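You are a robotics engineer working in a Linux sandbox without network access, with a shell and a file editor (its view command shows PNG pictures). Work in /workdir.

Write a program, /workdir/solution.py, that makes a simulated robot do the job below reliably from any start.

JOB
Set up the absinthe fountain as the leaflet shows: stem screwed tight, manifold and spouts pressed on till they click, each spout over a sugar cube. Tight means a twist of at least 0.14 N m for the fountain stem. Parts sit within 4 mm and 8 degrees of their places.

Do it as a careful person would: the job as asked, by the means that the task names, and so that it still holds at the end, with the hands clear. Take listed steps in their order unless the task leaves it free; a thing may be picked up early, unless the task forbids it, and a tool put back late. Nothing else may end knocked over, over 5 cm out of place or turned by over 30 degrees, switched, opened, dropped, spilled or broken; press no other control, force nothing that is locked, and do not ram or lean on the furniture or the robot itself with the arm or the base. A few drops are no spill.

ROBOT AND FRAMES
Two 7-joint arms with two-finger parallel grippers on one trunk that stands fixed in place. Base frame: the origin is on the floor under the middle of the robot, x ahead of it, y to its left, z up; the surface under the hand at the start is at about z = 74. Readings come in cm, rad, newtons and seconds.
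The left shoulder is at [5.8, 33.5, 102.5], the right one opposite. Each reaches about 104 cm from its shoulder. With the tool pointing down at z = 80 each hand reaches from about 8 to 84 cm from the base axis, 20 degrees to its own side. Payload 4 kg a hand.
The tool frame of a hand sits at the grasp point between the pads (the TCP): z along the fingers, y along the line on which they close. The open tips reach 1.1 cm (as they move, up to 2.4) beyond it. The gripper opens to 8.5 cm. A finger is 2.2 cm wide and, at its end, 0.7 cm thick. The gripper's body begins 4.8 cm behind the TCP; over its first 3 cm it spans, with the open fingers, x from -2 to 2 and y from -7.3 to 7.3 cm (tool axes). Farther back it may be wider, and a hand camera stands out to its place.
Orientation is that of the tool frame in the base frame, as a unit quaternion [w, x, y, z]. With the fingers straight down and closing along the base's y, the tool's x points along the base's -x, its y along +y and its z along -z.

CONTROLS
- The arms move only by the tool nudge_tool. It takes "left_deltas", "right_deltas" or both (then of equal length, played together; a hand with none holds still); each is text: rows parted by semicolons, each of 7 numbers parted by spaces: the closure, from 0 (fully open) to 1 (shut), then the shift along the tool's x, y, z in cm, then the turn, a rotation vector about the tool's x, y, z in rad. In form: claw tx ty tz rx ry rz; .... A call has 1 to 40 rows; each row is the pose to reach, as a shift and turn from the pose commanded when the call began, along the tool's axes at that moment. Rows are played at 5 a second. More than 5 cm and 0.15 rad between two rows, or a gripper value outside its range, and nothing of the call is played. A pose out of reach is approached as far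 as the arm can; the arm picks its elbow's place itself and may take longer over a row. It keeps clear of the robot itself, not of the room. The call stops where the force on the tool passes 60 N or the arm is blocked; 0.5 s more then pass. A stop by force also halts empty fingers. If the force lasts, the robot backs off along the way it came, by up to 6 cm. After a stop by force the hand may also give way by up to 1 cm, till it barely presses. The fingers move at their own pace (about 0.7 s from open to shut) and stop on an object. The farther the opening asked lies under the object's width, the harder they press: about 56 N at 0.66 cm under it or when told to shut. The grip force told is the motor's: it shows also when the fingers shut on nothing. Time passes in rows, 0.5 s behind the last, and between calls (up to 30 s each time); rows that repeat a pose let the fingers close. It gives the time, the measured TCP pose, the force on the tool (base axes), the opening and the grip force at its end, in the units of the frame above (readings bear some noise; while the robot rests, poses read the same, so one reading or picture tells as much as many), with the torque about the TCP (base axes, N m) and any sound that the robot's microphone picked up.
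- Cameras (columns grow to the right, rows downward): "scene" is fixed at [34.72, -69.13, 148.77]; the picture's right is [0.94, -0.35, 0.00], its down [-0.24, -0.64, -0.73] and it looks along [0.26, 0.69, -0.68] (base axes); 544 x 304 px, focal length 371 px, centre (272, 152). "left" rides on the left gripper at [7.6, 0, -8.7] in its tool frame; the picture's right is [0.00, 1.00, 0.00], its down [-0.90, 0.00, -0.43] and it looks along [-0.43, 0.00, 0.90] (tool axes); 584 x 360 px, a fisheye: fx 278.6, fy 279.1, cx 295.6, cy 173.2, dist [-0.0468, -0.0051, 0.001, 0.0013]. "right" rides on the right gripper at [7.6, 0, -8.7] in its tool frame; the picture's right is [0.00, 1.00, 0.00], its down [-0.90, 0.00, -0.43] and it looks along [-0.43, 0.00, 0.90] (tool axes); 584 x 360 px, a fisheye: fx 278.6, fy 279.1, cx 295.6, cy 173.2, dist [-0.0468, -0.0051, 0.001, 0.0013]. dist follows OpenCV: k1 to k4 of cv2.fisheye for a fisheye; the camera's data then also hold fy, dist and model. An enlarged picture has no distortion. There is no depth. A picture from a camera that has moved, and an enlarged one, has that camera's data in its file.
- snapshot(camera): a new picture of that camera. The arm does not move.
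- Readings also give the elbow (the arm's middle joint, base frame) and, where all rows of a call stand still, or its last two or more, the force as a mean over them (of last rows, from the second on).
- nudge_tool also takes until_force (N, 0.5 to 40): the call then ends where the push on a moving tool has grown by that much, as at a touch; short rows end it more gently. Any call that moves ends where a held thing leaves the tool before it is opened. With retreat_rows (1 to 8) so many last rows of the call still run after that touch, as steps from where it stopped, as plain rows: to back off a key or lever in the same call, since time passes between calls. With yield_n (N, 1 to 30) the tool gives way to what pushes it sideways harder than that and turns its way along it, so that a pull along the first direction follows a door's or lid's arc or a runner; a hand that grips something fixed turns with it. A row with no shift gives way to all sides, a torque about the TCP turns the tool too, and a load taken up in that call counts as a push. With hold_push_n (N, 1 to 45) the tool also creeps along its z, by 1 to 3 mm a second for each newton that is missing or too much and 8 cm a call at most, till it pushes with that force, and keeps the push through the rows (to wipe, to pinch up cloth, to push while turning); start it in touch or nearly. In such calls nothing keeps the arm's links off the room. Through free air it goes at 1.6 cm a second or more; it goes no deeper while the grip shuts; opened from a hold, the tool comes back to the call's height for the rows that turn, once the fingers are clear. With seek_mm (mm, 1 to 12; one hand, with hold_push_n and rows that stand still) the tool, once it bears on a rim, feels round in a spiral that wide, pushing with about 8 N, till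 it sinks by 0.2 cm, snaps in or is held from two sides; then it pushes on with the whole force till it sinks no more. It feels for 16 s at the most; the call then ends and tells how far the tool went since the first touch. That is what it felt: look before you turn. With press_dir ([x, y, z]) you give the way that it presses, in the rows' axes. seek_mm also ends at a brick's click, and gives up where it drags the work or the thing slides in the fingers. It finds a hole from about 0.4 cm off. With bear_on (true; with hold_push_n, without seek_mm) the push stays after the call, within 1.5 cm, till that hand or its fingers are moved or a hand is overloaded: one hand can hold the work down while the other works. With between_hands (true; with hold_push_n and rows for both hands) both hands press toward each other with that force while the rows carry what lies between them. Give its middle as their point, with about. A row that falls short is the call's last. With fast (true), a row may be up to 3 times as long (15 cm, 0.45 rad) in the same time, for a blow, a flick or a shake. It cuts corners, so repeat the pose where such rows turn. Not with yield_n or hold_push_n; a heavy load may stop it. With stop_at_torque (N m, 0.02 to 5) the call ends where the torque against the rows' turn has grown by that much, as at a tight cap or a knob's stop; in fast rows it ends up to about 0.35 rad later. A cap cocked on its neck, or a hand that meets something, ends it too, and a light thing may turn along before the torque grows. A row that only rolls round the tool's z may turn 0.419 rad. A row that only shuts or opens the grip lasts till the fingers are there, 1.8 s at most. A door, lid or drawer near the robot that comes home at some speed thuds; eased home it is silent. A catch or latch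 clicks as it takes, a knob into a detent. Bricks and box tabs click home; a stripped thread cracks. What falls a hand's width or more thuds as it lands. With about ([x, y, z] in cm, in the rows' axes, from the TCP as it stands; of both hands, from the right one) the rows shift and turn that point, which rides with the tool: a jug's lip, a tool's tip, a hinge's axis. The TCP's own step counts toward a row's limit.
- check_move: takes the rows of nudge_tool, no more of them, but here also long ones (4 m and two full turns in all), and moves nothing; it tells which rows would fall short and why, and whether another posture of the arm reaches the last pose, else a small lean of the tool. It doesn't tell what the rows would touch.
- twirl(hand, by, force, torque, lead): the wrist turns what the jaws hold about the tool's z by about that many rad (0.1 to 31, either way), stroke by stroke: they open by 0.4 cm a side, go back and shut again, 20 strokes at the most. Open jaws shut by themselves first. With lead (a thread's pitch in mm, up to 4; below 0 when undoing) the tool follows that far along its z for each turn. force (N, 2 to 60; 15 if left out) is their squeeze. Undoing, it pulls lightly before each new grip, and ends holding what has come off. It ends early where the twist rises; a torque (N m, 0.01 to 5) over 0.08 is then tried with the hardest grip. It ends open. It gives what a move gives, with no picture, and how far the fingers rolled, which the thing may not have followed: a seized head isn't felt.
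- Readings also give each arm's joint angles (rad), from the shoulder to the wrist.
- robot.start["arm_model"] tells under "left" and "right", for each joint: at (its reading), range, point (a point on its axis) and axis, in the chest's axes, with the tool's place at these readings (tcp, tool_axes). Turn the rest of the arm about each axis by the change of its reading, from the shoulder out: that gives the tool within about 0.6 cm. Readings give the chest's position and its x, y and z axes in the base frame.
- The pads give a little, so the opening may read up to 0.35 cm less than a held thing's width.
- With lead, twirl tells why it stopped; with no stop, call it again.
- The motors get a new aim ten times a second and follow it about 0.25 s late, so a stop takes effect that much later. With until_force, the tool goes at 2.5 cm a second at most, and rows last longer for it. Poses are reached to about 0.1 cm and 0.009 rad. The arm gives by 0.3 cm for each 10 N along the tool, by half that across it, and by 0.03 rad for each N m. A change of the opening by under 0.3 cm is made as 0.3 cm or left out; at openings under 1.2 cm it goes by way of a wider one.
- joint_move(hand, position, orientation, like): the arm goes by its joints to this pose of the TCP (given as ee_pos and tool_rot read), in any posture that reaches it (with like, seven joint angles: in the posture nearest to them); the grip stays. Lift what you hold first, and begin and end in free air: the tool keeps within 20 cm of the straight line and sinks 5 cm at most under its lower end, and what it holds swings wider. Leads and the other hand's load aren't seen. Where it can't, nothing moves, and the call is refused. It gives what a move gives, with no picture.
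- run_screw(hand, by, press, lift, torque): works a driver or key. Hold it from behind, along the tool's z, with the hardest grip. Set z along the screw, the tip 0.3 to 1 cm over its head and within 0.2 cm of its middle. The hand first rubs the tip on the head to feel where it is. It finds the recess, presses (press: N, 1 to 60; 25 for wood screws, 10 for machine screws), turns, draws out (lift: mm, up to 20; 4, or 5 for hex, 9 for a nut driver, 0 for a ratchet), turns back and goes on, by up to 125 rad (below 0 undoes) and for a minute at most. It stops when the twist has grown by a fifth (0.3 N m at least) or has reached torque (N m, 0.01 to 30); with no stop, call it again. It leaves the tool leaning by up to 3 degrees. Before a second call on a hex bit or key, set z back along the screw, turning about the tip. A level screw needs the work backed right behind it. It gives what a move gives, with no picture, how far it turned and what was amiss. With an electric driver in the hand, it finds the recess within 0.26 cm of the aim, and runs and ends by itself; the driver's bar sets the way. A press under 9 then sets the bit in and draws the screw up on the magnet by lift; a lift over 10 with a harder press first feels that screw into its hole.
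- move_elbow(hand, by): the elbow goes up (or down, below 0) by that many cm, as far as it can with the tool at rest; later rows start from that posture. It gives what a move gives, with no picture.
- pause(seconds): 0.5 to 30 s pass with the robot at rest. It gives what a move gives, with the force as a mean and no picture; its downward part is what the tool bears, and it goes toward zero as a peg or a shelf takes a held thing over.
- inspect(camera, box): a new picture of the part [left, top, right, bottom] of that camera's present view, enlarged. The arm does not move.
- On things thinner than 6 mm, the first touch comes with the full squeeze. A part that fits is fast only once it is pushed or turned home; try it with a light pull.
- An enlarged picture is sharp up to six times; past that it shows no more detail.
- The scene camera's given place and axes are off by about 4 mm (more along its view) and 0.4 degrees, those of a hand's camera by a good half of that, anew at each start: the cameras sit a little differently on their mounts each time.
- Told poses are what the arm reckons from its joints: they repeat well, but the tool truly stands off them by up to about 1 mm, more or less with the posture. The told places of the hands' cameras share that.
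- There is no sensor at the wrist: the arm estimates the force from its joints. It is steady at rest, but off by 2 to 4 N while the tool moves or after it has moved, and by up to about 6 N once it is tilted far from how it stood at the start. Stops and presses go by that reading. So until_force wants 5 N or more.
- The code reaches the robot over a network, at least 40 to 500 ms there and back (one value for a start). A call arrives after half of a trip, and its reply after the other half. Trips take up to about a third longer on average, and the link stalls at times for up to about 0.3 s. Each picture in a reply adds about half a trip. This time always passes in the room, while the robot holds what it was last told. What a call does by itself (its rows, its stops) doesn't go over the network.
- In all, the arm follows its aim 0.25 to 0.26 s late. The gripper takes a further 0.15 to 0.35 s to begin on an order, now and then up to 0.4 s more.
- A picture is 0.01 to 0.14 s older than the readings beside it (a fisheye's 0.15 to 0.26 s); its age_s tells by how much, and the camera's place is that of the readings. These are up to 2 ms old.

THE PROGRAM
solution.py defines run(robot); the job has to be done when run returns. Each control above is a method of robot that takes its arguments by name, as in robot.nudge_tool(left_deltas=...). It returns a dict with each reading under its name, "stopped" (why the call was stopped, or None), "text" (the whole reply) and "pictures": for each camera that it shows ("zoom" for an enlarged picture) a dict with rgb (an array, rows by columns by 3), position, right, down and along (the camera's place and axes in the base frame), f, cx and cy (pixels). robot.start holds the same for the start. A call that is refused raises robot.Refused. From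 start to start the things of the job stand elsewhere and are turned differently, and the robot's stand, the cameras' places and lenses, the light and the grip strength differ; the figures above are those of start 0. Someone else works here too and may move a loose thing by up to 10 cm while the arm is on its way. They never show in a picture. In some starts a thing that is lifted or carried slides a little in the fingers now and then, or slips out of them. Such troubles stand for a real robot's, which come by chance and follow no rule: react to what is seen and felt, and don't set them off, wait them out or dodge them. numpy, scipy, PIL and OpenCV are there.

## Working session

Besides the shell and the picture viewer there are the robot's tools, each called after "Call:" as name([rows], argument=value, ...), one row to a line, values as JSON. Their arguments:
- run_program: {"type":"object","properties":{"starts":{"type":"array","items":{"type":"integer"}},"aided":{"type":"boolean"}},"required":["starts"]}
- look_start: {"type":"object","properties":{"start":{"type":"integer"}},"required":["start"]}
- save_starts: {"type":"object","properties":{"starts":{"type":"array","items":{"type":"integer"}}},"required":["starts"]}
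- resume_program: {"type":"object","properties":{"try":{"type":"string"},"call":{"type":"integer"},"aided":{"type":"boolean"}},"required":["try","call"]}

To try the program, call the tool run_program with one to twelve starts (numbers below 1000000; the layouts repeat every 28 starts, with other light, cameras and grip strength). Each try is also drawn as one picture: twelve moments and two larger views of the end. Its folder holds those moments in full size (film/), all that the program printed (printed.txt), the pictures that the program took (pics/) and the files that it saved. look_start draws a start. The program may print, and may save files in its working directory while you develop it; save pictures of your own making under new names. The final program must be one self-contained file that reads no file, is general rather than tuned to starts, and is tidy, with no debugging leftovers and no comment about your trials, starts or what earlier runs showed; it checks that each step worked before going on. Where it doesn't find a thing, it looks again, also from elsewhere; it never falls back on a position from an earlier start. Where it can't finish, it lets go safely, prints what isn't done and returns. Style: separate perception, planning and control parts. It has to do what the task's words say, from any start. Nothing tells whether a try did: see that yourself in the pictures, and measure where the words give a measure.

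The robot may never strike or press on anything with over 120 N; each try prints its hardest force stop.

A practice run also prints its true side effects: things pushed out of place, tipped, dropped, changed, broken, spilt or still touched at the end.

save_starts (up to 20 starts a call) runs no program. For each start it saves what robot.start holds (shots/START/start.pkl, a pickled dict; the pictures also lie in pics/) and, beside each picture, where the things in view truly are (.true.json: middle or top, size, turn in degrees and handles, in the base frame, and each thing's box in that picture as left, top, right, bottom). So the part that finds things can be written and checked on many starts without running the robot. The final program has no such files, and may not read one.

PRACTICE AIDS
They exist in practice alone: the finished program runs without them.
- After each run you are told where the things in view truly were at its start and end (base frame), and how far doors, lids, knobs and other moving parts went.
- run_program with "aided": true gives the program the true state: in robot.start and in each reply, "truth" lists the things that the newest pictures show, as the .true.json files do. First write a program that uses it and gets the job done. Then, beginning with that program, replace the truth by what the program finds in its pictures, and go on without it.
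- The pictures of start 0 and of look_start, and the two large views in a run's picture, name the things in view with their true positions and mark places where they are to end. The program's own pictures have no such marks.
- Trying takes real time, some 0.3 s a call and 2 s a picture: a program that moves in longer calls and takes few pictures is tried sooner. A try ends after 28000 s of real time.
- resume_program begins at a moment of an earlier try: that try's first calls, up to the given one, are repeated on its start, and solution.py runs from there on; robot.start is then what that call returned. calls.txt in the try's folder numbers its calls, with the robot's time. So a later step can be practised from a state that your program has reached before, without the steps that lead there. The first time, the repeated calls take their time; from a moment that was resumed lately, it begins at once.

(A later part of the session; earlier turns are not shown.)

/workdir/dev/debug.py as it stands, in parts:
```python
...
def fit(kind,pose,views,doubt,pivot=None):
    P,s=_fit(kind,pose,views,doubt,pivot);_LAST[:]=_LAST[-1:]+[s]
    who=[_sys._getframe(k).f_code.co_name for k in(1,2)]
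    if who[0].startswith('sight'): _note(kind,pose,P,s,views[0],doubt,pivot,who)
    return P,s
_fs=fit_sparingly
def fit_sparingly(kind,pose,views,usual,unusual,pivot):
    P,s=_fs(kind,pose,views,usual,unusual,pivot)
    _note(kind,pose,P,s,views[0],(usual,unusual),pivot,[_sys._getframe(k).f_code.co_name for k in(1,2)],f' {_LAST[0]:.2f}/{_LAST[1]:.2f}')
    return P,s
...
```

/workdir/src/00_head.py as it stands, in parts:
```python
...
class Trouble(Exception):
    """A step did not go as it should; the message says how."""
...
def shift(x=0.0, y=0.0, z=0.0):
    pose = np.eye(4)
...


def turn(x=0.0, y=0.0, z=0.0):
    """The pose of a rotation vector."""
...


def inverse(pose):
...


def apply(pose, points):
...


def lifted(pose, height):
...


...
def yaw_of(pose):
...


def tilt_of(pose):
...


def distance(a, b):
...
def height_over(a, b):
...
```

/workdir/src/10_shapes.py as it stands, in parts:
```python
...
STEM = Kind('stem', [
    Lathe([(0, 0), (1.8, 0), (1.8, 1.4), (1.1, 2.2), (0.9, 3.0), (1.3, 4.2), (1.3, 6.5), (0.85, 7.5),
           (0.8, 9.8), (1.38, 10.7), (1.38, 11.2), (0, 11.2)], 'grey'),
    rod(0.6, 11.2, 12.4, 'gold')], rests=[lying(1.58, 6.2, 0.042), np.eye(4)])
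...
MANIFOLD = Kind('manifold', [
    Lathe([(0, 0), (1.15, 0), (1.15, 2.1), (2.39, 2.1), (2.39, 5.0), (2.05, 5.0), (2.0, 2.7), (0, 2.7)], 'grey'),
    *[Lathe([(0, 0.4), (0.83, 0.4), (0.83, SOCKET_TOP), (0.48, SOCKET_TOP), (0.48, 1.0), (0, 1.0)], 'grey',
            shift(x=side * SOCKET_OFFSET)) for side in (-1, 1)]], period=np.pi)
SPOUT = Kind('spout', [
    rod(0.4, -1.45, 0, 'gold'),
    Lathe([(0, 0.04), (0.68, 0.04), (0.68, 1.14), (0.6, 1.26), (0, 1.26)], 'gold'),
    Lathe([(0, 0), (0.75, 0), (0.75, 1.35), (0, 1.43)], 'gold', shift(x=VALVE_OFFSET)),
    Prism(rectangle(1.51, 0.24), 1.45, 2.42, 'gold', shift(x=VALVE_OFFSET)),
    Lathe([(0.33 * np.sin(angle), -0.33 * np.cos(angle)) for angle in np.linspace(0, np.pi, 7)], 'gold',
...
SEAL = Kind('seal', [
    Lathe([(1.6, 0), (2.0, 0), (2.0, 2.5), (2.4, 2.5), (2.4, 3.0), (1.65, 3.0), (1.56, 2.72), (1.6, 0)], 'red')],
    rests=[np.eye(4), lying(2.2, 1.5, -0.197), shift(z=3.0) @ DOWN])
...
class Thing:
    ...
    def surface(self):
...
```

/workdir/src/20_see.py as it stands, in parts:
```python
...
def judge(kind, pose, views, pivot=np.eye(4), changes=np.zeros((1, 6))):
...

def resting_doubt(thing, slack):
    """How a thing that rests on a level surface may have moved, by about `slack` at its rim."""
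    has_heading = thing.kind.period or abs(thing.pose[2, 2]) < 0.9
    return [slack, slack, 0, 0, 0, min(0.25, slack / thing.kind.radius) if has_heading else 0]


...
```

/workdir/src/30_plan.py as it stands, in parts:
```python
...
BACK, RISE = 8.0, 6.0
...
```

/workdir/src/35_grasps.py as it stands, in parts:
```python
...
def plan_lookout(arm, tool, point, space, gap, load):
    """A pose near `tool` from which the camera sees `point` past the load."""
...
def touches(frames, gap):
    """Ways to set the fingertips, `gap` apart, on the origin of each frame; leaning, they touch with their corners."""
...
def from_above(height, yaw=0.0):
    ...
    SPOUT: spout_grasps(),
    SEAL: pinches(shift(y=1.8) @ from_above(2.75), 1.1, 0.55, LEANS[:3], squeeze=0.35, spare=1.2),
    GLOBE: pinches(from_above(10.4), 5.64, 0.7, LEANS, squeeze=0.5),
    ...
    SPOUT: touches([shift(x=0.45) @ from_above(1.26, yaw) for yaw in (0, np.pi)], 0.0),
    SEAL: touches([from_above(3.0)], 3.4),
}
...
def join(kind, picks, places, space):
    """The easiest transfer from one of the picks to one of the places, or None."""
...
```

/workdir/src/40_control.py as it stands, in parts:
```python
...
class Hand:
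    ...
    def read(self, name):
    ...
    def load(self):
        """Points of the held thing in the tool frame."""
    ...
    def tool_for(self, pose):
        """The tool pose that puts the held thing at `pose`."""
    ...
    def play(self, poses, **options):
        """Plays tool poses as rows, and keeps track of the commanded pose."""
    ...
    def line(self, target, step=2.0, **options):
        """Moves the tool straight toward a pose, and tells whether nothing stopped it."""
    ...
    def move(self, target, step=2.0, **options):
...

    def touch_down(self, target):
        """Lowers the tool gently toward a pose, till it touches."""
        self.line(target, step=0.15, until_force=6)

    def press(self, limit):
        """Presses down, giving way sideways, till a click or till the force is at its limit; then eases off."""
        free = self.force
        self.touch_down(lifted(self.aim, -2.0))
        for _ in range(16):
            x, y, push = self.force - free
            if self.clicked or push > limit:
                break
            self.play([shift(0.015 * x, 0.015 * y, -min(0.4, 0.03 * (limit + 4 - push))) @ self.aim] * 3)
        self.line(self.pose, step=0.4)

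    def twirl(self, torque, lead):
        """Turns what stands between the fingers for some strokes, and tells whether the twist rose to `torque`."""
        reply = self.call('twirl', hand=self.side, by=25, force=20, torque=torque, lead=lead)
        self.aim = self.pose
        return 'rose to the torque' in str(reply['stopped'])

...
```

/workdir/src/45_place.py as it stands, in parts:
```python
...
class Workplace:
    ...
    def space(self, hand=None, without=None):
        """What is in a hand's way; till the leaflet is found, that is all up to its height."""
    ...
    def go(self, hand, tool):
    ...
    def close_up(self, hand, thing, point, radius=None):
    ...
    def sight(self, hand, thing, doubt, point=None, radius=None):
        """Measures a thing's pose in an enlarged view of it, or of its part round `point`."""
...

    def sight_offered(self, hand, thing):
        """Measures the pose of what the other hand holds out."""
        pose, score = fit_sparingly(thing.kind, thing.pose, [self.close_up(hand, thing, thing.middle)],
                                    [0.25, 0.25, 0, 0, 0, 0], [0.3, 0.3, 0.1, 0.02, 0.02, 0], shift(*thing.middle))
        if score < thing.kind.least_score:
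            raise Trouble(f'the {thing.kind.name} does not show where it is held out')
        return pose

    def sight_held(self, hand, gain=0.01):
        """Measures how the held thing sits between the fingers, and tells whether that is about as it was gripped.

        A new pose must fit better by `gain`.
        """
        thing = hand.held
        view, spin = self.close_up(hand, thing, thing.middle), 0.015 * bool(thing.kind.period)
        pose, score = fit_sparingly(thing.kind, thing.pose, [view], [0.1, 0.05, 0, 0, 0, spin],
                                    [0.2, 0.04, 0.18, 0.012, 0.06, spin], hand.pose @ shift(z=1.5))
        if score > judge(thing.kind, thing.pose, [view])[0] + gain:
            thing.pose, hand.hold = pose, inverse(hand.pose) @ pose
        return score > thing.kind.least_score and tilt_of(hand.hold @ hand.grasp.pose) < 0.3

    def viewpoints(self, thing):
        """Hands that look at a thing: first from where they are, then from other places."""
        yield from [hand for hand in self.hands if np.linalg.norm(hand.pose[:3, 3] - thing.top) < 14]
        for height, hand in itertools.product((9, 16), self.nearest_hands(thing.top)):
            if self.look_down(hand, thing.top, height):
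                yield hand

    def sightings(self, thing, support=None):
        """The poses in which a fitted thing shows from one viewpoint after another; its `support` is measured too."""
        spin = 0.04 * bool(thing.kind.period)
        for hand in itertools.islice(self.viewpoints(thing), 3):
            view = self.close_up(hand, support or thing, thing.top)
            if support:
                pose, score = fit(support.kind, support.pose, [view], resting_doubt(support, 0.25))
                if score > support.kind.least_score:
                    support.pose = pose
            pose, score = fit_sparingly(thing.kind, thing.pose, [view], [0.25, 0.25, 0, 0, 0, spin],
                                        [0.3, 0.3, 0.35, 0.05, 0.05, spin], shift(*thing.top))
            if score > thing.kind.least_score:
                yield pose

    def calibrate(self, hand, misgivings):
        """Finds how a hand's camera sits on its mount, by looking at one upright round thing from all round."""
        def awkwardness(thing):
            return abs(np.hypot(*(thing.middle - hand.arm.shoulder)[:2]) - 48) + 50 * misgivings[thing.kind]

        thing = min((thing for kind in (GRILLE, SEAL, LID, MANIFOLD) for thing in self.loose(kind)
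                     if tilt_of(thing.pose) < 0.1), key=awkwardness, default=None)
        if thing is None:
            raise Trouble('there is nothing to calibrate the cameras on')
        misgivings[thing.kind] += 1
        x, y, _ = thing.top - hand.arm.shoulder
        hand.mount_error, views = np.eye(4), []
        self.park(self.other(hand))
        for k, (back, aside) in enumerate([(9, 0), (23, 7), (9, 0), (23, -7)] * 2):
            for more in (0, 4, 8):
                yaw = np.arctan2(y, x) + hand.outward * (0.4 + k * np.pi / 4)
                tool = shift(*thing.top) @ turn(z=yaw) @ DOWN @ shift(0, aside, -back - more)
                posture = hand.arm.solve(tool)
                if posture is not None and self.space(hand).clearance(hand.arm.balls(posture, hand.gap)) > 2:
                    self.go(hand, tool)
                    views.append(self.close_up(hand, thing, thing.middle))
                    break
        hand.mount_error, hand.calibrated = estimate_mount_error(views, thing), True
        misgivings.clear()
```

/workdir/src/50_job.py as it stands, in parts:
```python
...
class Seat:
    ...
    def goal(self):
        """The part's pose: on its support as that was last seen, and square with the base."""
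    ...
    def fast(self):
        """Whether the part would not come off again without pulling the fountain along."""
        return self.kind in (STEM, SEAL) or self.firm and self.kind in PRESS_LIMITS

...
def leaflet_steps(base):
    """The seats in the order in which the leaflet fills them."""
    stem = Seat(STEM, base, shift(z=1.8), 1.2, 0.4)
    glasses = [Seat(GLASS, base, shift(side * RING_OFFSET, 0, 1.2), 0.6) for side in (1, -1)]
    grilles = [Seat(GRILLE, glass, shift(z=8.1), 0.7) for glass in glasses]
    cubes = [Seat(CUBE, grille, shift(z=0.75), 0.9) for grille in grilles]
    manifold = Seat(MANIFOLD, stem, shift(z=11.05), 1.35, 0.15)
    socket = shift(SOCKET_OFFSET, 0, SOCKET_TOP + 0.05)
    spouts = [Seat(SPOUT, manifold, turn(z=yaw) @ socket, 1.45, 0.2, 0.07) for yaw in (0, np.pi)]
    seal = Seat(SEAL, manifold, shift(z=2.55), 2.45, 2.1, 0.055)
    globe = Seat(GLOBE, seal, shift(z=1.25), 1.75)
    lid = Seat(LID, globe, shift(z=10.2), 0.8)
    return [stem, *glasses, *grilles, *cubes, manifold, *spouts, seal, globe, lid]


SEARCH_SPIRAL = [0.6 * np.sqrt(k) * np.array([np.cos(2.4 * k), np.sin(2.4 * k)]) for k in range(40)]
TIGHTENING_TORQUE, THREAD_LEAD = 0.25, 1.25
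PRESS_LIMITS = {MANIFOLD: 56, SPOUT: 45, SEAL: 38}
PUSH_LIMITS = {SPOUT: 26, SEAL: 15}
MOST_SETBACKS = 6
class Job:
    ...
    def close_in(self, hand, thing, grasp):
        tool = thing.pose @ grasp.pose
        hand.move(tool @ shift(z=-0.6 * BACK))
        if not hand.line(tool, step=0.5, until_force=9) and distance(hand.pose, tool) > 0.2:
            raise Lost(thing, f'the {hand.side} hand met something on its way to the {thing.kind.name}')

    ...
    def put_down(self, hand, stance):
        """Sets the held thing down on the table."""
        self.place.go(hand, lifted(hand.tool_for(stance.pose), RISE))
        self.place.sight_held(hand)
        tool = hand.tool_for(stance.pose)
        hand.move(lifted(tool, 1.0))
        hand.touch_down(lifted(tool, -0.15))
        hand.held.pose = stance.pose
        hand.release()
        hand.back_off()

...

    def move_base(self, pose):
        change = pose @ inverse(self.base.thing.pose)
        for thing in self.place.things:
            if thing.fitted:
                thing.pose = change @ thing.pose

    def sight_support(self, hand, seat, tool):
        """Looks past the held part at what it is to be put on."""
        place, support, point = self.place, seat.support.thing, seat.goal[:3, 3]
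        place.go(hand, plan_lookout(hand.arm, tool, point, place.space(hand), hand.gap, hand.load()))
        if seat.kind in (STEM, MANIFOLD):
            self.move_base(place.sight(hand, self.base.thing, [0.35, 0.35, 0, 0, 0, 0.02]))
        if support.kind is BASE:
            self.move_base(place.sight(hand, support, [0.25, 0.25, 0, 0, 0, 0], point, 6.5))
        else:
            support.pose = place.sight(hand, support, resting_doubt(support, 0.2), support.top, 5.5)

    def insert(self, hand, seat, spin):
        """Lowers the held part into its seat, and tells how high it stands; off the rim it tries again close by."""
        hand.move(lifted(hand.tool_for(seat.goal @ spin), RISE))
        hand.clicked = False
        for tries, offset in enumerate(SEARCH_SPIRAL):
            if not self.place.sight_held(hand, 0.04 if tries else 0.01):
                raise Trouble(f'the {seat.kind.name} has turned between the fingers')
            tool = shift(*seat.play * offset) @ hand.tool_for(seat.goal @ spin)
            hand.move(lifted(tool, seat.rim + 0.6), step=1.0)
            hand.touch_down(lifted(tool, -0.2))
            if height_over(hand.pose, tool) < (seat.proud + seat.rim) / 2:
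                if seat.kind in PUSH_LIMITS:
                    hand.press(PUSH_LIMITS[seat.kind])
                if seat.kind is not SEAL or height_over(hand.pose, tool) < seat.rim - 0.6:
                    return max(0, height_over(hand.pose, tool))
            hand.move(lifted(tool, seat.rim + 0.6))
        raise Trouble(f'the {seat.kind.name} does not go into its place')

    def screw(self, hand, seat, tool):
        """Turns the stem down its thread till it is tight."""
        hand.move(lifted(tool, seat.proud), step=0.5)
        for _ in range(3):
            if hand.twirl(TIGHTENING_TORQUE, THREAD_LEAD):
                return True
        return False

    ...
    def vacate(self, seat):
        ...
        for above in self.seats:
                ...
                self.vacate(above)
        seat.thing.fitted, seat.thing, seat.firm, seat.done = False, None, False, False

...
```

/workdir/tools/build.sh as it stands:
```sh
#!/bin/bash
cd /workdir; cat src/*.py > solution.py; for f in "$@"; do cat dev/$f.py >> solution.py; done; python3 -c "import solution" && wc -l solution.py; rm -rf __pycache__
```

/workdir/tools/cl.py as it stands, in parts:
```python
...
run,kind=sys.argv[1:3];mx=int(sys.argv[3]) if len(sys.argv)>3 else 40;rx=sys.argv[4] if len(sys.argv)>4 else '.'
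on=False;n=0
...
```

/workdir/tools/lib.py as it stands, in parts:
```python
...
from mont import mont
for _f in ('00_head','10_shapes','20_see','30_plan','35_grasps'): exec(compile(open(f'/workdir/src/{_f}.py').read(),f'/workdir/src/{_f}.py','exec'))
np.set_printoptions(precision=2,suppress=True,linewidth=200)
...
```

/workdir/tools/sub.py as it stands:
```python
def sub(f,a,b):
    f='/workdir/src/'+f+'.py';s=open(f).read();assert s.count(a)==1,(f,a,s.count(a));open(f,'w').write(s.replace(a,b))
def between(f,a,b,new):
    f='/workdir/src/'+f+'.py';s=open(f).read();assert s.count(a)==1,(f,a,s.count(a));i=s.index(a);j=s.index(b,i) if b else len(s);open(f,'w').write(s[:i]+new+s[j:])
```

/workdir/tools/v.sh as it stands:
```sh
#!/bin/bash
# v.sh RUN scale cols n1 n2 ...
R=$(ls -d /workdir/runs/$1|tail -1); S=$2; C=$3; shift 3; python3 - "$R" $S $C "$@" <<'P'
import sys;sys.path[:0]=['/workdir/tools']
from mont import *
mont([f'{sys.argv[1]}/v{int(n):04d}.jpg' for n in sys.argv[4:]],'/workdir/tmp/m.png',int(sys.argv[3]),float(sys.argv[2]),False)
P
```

View /workdir/tmp/m.png

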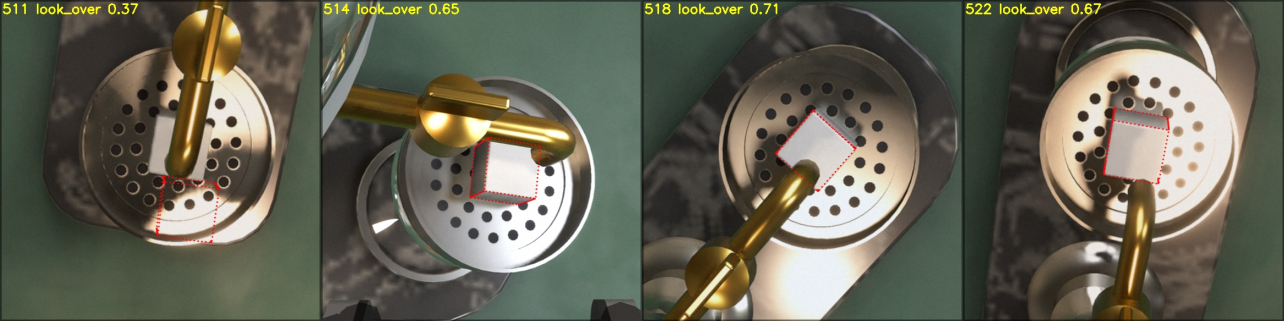

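```bash
cd /workdir && python3 - <<'EOF'
exec(open('tools/sub.py').read())
between('20_see','def fit_sparingly(','def resting_doubt(','''def fit_sparingly(kind, pose, views, doubts, pivot):
    """The fit within the first of ever wider doubts, unless one within a wider doubt is clearly better."""
    best, best_score = pose, -1.0
    for doubt in doubts:
        found, score = fit(kind, pose, views, doubt, pivot)
        if score > best_score + 0.03:
            best, best_score = found, score
    return best, best_score


''')
f='45_place'
between(f,'    def sight_offered(','    def viewpoints(','''    def sight_offered(self, hand, thing):
        """Measures the pose of what the other hand holds out."""
        doubts = [0.25, 0.25, 0, 0, 0, 0], [0.3, 0.3, 0.1, 0.02, 0.02, 0]
        view = self.close_up(hand, thing, thing.middle)
        pose, score = fit_sparingly(thing.kind, thing.pose, [view], doubts, shift(*thing.middle))
        if score < thing.kind.least_score:
            raise Trouble(f'the {thing.kind.name} does not show where it is held out')
        return pose

    def sight_held(self, hand, ignore=0.0):
        """Measures how the held thing sits between the fingers, and tells whether that is about as it was gripped.

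        A change by less than `ignore` is taken for noise.
        """
        thing = hand.held
        spin, roll = 0.015 * bool(thing.kind.period), 0.03 if thing.kind is SEAL else 0.012
        doubts = [0.1, 0.05, 0, 0, 0, spin], [0.2, 0.04, 0.18, roll, 0.06, spin]
        view = self.close_up(hand, thing, thing.middle)
        pose, score = fit_sparingly(thing.kind, thing.pose, [view], doubts, hand.pose @ shift(z=1.5))
        change = np.linalg.norm(apply(pose, thing.kind.surface) - thing.surface(), axis=1).max()
        if change > ignore and score > judge(thing.kind, thing.pose, [view])[0] + 0.01:
            thing.pose, hand.hold = pose, inverse(hand.pose) @ pose
        return score > 0.6 * thing.kind.least_score and tilt_of(hand.hold @ hand.grasp.pose) < 0.3

''')
between(f,'    def sightings(','    def calibrate(','''    def sightings(self, thing, support=None):
        """The poses in which a fitted thing shows from one viewpoint after another.

        With a `support`, that is measured in the same view, and the thing is taken to lie flat on it.
        """
        spin = 0.04 * bool(thing.kind.period)
        doubts = [[0.25, 0.25, 0, 0, 0, spin], [0.3, 0.3, 0.35, 0.05, 0.05, spin], [0.5, 0.5, 0.6, 0.2, 0.2, spin]]
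        for hand in itertools.islice(self.viewpoints(thing), 3):
            view = self.close_up(hand, support or thing, thing.top)
            if support:
                pose, score = fit(support.kind, support.pose, [view], resting_doubt(support, 0.25))
                if score > support.kind.least_score:
                    thing.pose, support.pose = pose @ inverse(support.pose) @ thing.pose, pose
            pose, score = fit_sparingly(thing.kind, thing.pose, [view], doubts[:1] if support else doubts, shift(*thing.top))
            if score > thing.kind.least_score:
                yield pose

''')
f='40_control'
between(f,'    def press(self, limit):','    def twirl(','''    def press(self, limit, leeway=0.6):
        """Presses down till a click or till the force is at its limit; then eases off.

        The tool gives way sideways; led aside by more than `leeway`, it stops and tells so by False.
        """
        free, start = self.force, self.pose
        self.touch_down(lifted(self.aim, -2.0))
        for _ in range(18):
            x, y, push = self.force - free
            straight = np.linalg.norm((self.pose - start)[:2, 3]) < leeway
            if self.clicked or push > limit or not straight:
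                break
            self.play([shift(0.015 * x, 0.015 * y, -min(0.4, 0.03 * (limit + 4 - push))) @ self.aim] * 3)
        self.line(self.pose, step=0.4)
        return straight

''')
sub(f,'''    def touch_down(self, target):''','''    def approach(self, target):
        """Moves toward a pose, and tells whether it got there without meeting anything."""
        return self.line(target, step=0.5, until_force=9) or distance(self.pose, target) < 0.2

    def touch_down(self, target):''')
f='35_grasps'
sub(f,"squeeze=0.35, spare=1.2)","squeeze=0.45, spare=1.2)")
sub(f,"touches([from_above(3.0)], 3.4)","touches([from_above(3.0)], 2.9)")
f='50_job'
sub(f,"        if not hand.line(tool, step=0.5, until_force=9) and distance(hand.pose, tool) > 0.2:","        if not hand.approach(tool):")
sub(f,'''        hand.move(lifted(tool, 1.0))
        hand.touch_down(lifted(tool, -0.15))
''','''        if hand.approach(lifted(tool, 0.8)):
            hand.touch_down(lifted(tool, -0.15))
''')
sub(f,"return self.kind in (STEM, SEAL) or self.firm and self.kind in PRESS_LIMITS","return self.firm and self.kind in (STEM, *PRESS_LIMITS)")
sub(f,"shift(z=2.55), 2.45, 2.1, 0.055)","shift(z=2.55), 2.45, 1.55, 0.055)")
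sub(f,"PUSH_LIMITS = {SPOUT: 26, SEAL: 15}","PUSH_LIMITS = {SPOUT: 26, SEAL: 19}")
sub(f,"SEAL: 38}","SEAL: 34}")
between(f,'    def move_base(','    def screw(','''    def move_base(self, pose):
        """Takes it that the base, with all that is on it, stands at `pose`."""
        change, self.base.thing.pose = pose @ inverse(self.base.thing.pose), pose
        for seat in self.seats:
            if seat.thing:
                seat.thing.pose = seat.goal if seat.seen else change @ seat.thing.pose

    def sight_support(self, hand, seat, tool):
        """Looks past the held part at what it is to be put on."""
        place, base, support, point = self.place, self.base.thing, seat.support.thing, seat.goal[:3, 3]
        place.go(hand, plan_lookout(hand.arm, tool, point, place.space(hand), hand.gap, hand.load()))
        if seat.kind in (STEM, MANIFOLD):
            pose = place.sight(hand, base, [0.35, 0.35, 0, 0, 0, 0.02])
            self.move_base(pose if support is base else base.pose @ turn(z=yaw_of(pose) - yaw_of(base.pose)))
        if support is base:
            self.move_base(place.sight(hand, base, [0.25, 0.25, 0, 0, 0, 0], point, 6.5))
        else:
            support.pose = place.sight(hand, support, resting_doubt(support, 0.25), support.top, 5.5)

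    def push_in(self, hand, seat, tool, highest_touch):
        """Tells whether the held part has found its seat, and pushes it on if it fits tightly."""
        entered = height_over(hand.pose, tool) < (seat.proud + seat.rim) / 2
        if seat.kind is SEAL:
            # Rubber hardly sinks in by itself; pushed while on the rim, it turns and leads the tool aside.
            entered |= hand.pose[2, 3] < highest_touch - 0.24
            return entered and hand.press(PUSH_LIMITS[SEAL], 0.2) and height_over(hand.pose, tool) < seat.rim - 0.7
        if entered and seat.kind is SPOUT:
            hand.press(PUSH_LIMITS[SPOUT])
        return entered

    def insert(self, hand, seat, spin):
        """Lowers the held part into its seat, and tells how high it stands; off the rim it tries again close by."""
        hand.move(lifted(hand.tool_for(seat.goal @ spin), RISE))
        hand.clicked, touches = False, []
        for offset in SEARCH_SPIRAL:
            if not self.place.sight_held(hand, 0.16 if touches else 0.0):
                raise Trouble(f'the {seat.kind.name} has turned between the fingers')
            tool = shift(*seat.play * offset) @ hand.tool_for(seat.goal @ spin)
            if not hand.approach(lifted(tool, seat.rim + 0.6)):
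                raise Trouble(f'something is in the way of the {seat.kind.name}')
            hand.touch_down(lifted(tool, -0.2))
            touches.append(hand.pose[2, 3])
            if self.push_in(hand, seat, tool, max(touches[-4:])):
                return max(0, height_over(hand.pose, tool))
            hand.move(lifted(tool, seat.rim + 0.6))
        raise Trouble(f'the {seat.kind.name} does not go into its place')

''')
sub(f,"seat.thing.fitted, seat.thing, seat.firm, seat.done = False, None, False, False","seat.thing.fitted = seat.firm = seat.seen = seat.done = False\n        seat.thing = None")
s=open('dev/debug.py').read()
s=s.replace("_LAST[:]=_LAST[-1:]+[s]","_LAST.append(s)").replace('''def fit_sparingly(kind,pose,views,usual,unusual,pivot):
    P,s=_fs(kind,pose,views,usual,unusual,pivot)''','''def fit_sparingly(kind,pose,views,doubts,pivot):
    _LAST.clear();P,s=_fs(kind,pose,views,doubts,pivot)''').replace("(usual,unusual),pivot","doubts,pivot").replace("f' {_LAST[0]:.2f}/{_LAST[1]:.2f}'","' '+'/'.join(f'{x:.2f}' for x in _LAST)")
open('dev/debug.py','w').write(s)
EOF
tools/build.sh debug; tools/cl.py 032_start0 manifold 14 'plan|slip|TROUBLE|found|pick|left the' | cut -c1-170;  tools/cl.py 032_start7 manifold 14 'plan|Setb|TROUBLE|found|pick|left the' | cut -c1-170; grep -B3 'did not close' runs/032_start7/log.txt | cut -c1-150
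```

```text
1895 solution.py
== plan manifold 47.0 -13.6 76.5 R0.0 w4.78 tilt 0 > R0.1 w4.78 tilt 0 final 51.3 11.3 86.8
224 pick/ mani .80(.48) mv -.12 .09 .00 .3 t.0 |d -.05 -.05 .00 t0 z74.0
227 pick/betw mani .78(.75) mv -.01 .03 .00 .1 t.0 |d -.06 -.02 .00 t0 z74.0
229 pick/betw mani .80(.78) mv .00 .01 .00 .2 t.0 |d -.05 -.01 .00 t0 z74.0
#230 r nudge_tool TROUBLE the manifold slipped out of the right hand
230 r  p 46.88 -13.59 85.06 F -0.3 0.6 -1.4 g3.84/0.0 the held thing left the tool; the commanded pose is now the measured o
!! Setback: the manifold slipped out of the right hand.
== found manifold [('46.8 -13.5 76.5', 0)]
== plan manifold 46.8 -13.5 76.5 R0.1 w4.78 tilt 0 > R0.0 w4.78 tilt 0 final 51.3 11.3 86.8
244 pick/ mani .78(.50) mv .01 -.13 .00 .0 t.0 |d -.09 -.07 .00 t0 z74.0
247 pick/betw mani .79(.73) mv .01 .03 .00 .3 t.0 |d -.08 -.04 .00 t0 z74.0
249 pick/betw mani .77(.76) mv .01 -.00 .00 .0 t.0 |d -.07 -.04 .00 t0 z74.0
#250 r nudge_tool TROUBLE the manifold slipped out of the right hand
250 r  p 46.84 -13.67 85.32 F -1.0 1.1 -1.1 g3.81/0.1 the held thing left the tool; the commanded pose is now the measured o
!! Setback: the manifold slipped out of the right hand.
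251 l  p 32.99 45.99 105.98 F 1.7 -0.4 1.6 g8.52/0.1 the held thing left the tool; the commanded pose is now the measured o
== found manifold [('46.7 -13.6 76.5', 0)]
== plan manifold 46.7 -13.6 76.5 L0.1 w4.78 tilt 0 > L0.0 w4.78 tilt 0 final 51.3 11.3 86.8
266 pick/ mani .72(.43) mv .18 -.06 .00 .6 t.0 |d .12 .05 .00 t0 z74.0
269 pick/betw mani .75(.75) mv -.01 .00 .00 .0 t.0 |d .11 .05 .00 t0 z74.0
271 pick/betw mani .71(.66) mv .02 .05 .00 .6 t.0 |d .13 .00 .00 t0 z74.0
#272 l nudge_tool TROUBLE the manifold slipped out of the left hand
272 l  p 46.94 -13.67 84.45 F 0.1 -0.7 -0.2 g3.84/0.2 the held thing left the tool; the commanded pose is now the measured o
!! Setback: the manifold slipped out of the left hand.
== found manifold [('46.8 -13.6 76.5', 0)]
== plan manifold 46.8 -13.6 76.5 R0.0 w4.78 tilt 0 > R0.1 w4.78 tilt 0 final 51.3 11.3 86.8
288 pick/ mani .80(.54) mv .02 -.11 .00 .2 t.0 |d -.04 -.07 .00 t0 z74.0
291 pick/betw mani .79(.76) mv .02 .01 .00 .2 t.0 |d -.03 -.06 .00 t0 z74.0
293 pick/betw mani .78(.74) mv .01 -.02 .00 .5 t.0 |d -.02 -.08 .00 t0 z74.0
319 r  p 50.94 11.24 97.63 F -1.9 0.4 -1.5 g3.57/0.1 the held thing left the tool; the commanded pose is now the measured o
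== plan manifold 66.2 9.0 76.5 L0.0 w4.78 tilt 0 > L0.0 w4.78 tilt 0 final 57.4 20.8 86.8
286 pick/ mani .67(.39) mv .42 -.14 .00 .2 t.0 |d .05 .04 .00 t0 z74.0
289 pick/betw mani .02(.01) mv .03 -.07 .00 .9 t.0 |d -3.91 3.88 .00 t0 z74.0
!! Setback: the left fingers did not close on the manifold.
== found manifold [('70.8 4.8 76.5', 0)]
== plan manifold 70.8 4.8 76.5 L1.3 w4.78 tilt 0 > L0.0 w4.78 tilt 0 final 57.4 20.8 86.8
307 pick/ mani .68(.41) mv -.17 .04 .00 .7 t.0 |d .07 -.01 .00 t0 z74.0
310 pick/betw mani .69(.64) mv .04 .01 .00 .7 t.0 |d .10 -.00 .00 t0 z74.0
312 pick/betw mani .72(.68) mv .00 -.03 .00 .3 t.0 |d .11 -.03 .00 t0 z74.0
335 l  p 57.36 20.94 96.93 F 0.6 0.0 0.2 g3.81/0.2 the held thing left the tool; the commanded pose is now the measured o
#289    pick/sight_between_fingers manifold s=0.02 (was 0.01) moved 0.03 -0.07 0.00 0.9deg c=66.69 8.78 76.50 tilt=0.0 yaw=-10.7 | TRUE d=-3.91 3.88 0
#290 690.0 l nudge  p=66.68 8.86 79.27 F=1.2 0.6 1.0 g=3.76/0.1 
#291 691.7 l nudge  p=66.68 8.86 79.27 F=1.2 0.6 1.0 g=6.75/0.1 
!! Setback: the left fingers did not close on the manifold.
```

```bash
cd /workdir && grep -E '^#(226|228|230|248|250|270|272|292|294) ' runs/032_start0/log.txt | cut -c1-100; for s in 3 32 7; do tools/cl.py 032_start$s manifold 100 ALL | grep -B1 'pick/betw' | grep ' p ' | tail -1; done;  tools/v.sh 032_start0 0.55 4 229 249 271 293
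```

```text
#226 606.7 r nudge until_force=9 p=46.86 -13.56 79.24 F=-1.6 1.4 -0.5 g=6.84/0.0 
#228 609.0 r nudge  p=46.86 -13.54 79.29 F=-2.4 1.6 -0.4 g=4.77/47.2 
#230 r nudge_tool TROUBLE the manifold slipped out of the right hand
#230 611.3 r nudge  p=46.88 -13.59 85.06 F=-0.3 0.6 -1.4 g=3.84/0.0 stopped in row 5 (right hand): t
#248 640.3 r nudge  p=46.81 -13.71 79.27 F=-0.7 1.0 -0.7 g=4.77/47.9 
#250 r nudge_tool TROUBLE the manifold slipped out of the right hand
#250 643.1 r nudge  p=46.84 -13.67 85.32 F=-1.0 1.1 -1.1 g=3.81/0.1 stopped in row 5 (right hand): t
#270 689.3 l nudge  p=46.91 -13.68 79.27 F=0.5 -1.3 1.5 g=4.77/47.7 
#272 l nudge_tool TROUBLE the manifold slipped out of the left hand
#272 691.5 l nudge  p=46.94 -13.67 84.45 F=0.1 -0.7 -0.2 g=3.84/0.2 stopped in row 5 (left hand): th
#292 736.4 r nudge  p=46.87 -13.77 79.30 F=-1.6 1.3 0.5 g=4.8/49.3 
#294 738.8 r nudge  p=46.81 -13.80 85.24 F=-1.2 1.4 -2.7 g=4.8/49.5 
233 r  p 76.11 -18.22 79.21 F -2.4 1.3 1.1 g4.75/51.7 
272 l  p 48.20 -17.18 79.26 F -0.5 -0.3 -0.8 g4.81/40.8 
311 l  p 70.72 4.89 79.25 F 1.0 0.7 1.4 g4.8/38.0 
```

View /workdir/tmp/m.png

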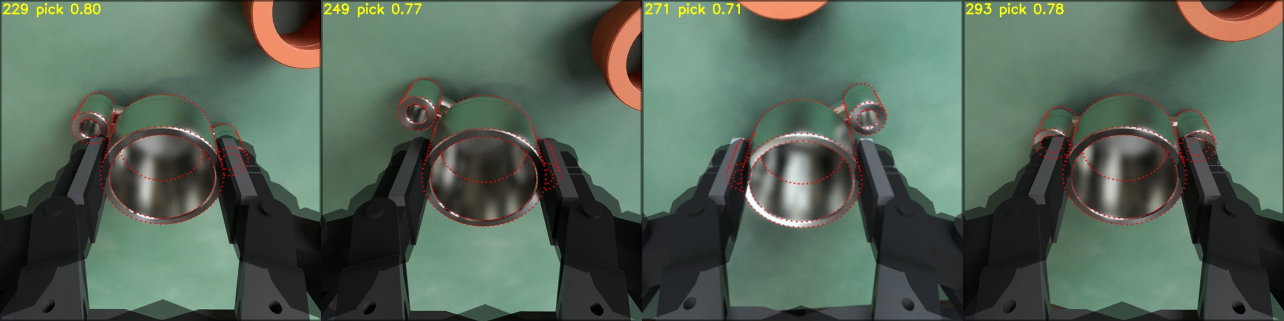

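```bash
cd /workdir && ls && wc -l src/*.py
```

```text
dev
pics
runs
shots
solution.py
src
start0
tmp
tools
   98 src/00_head.py
  263 src/10_shapes.py
  323 src/20_see.py
  169 src/30_plan.py
  231 src/35_grasps.py
  187 src/40_control.py
  179 src/45_place.py
  370 src/50_job.py
 1820 total
```

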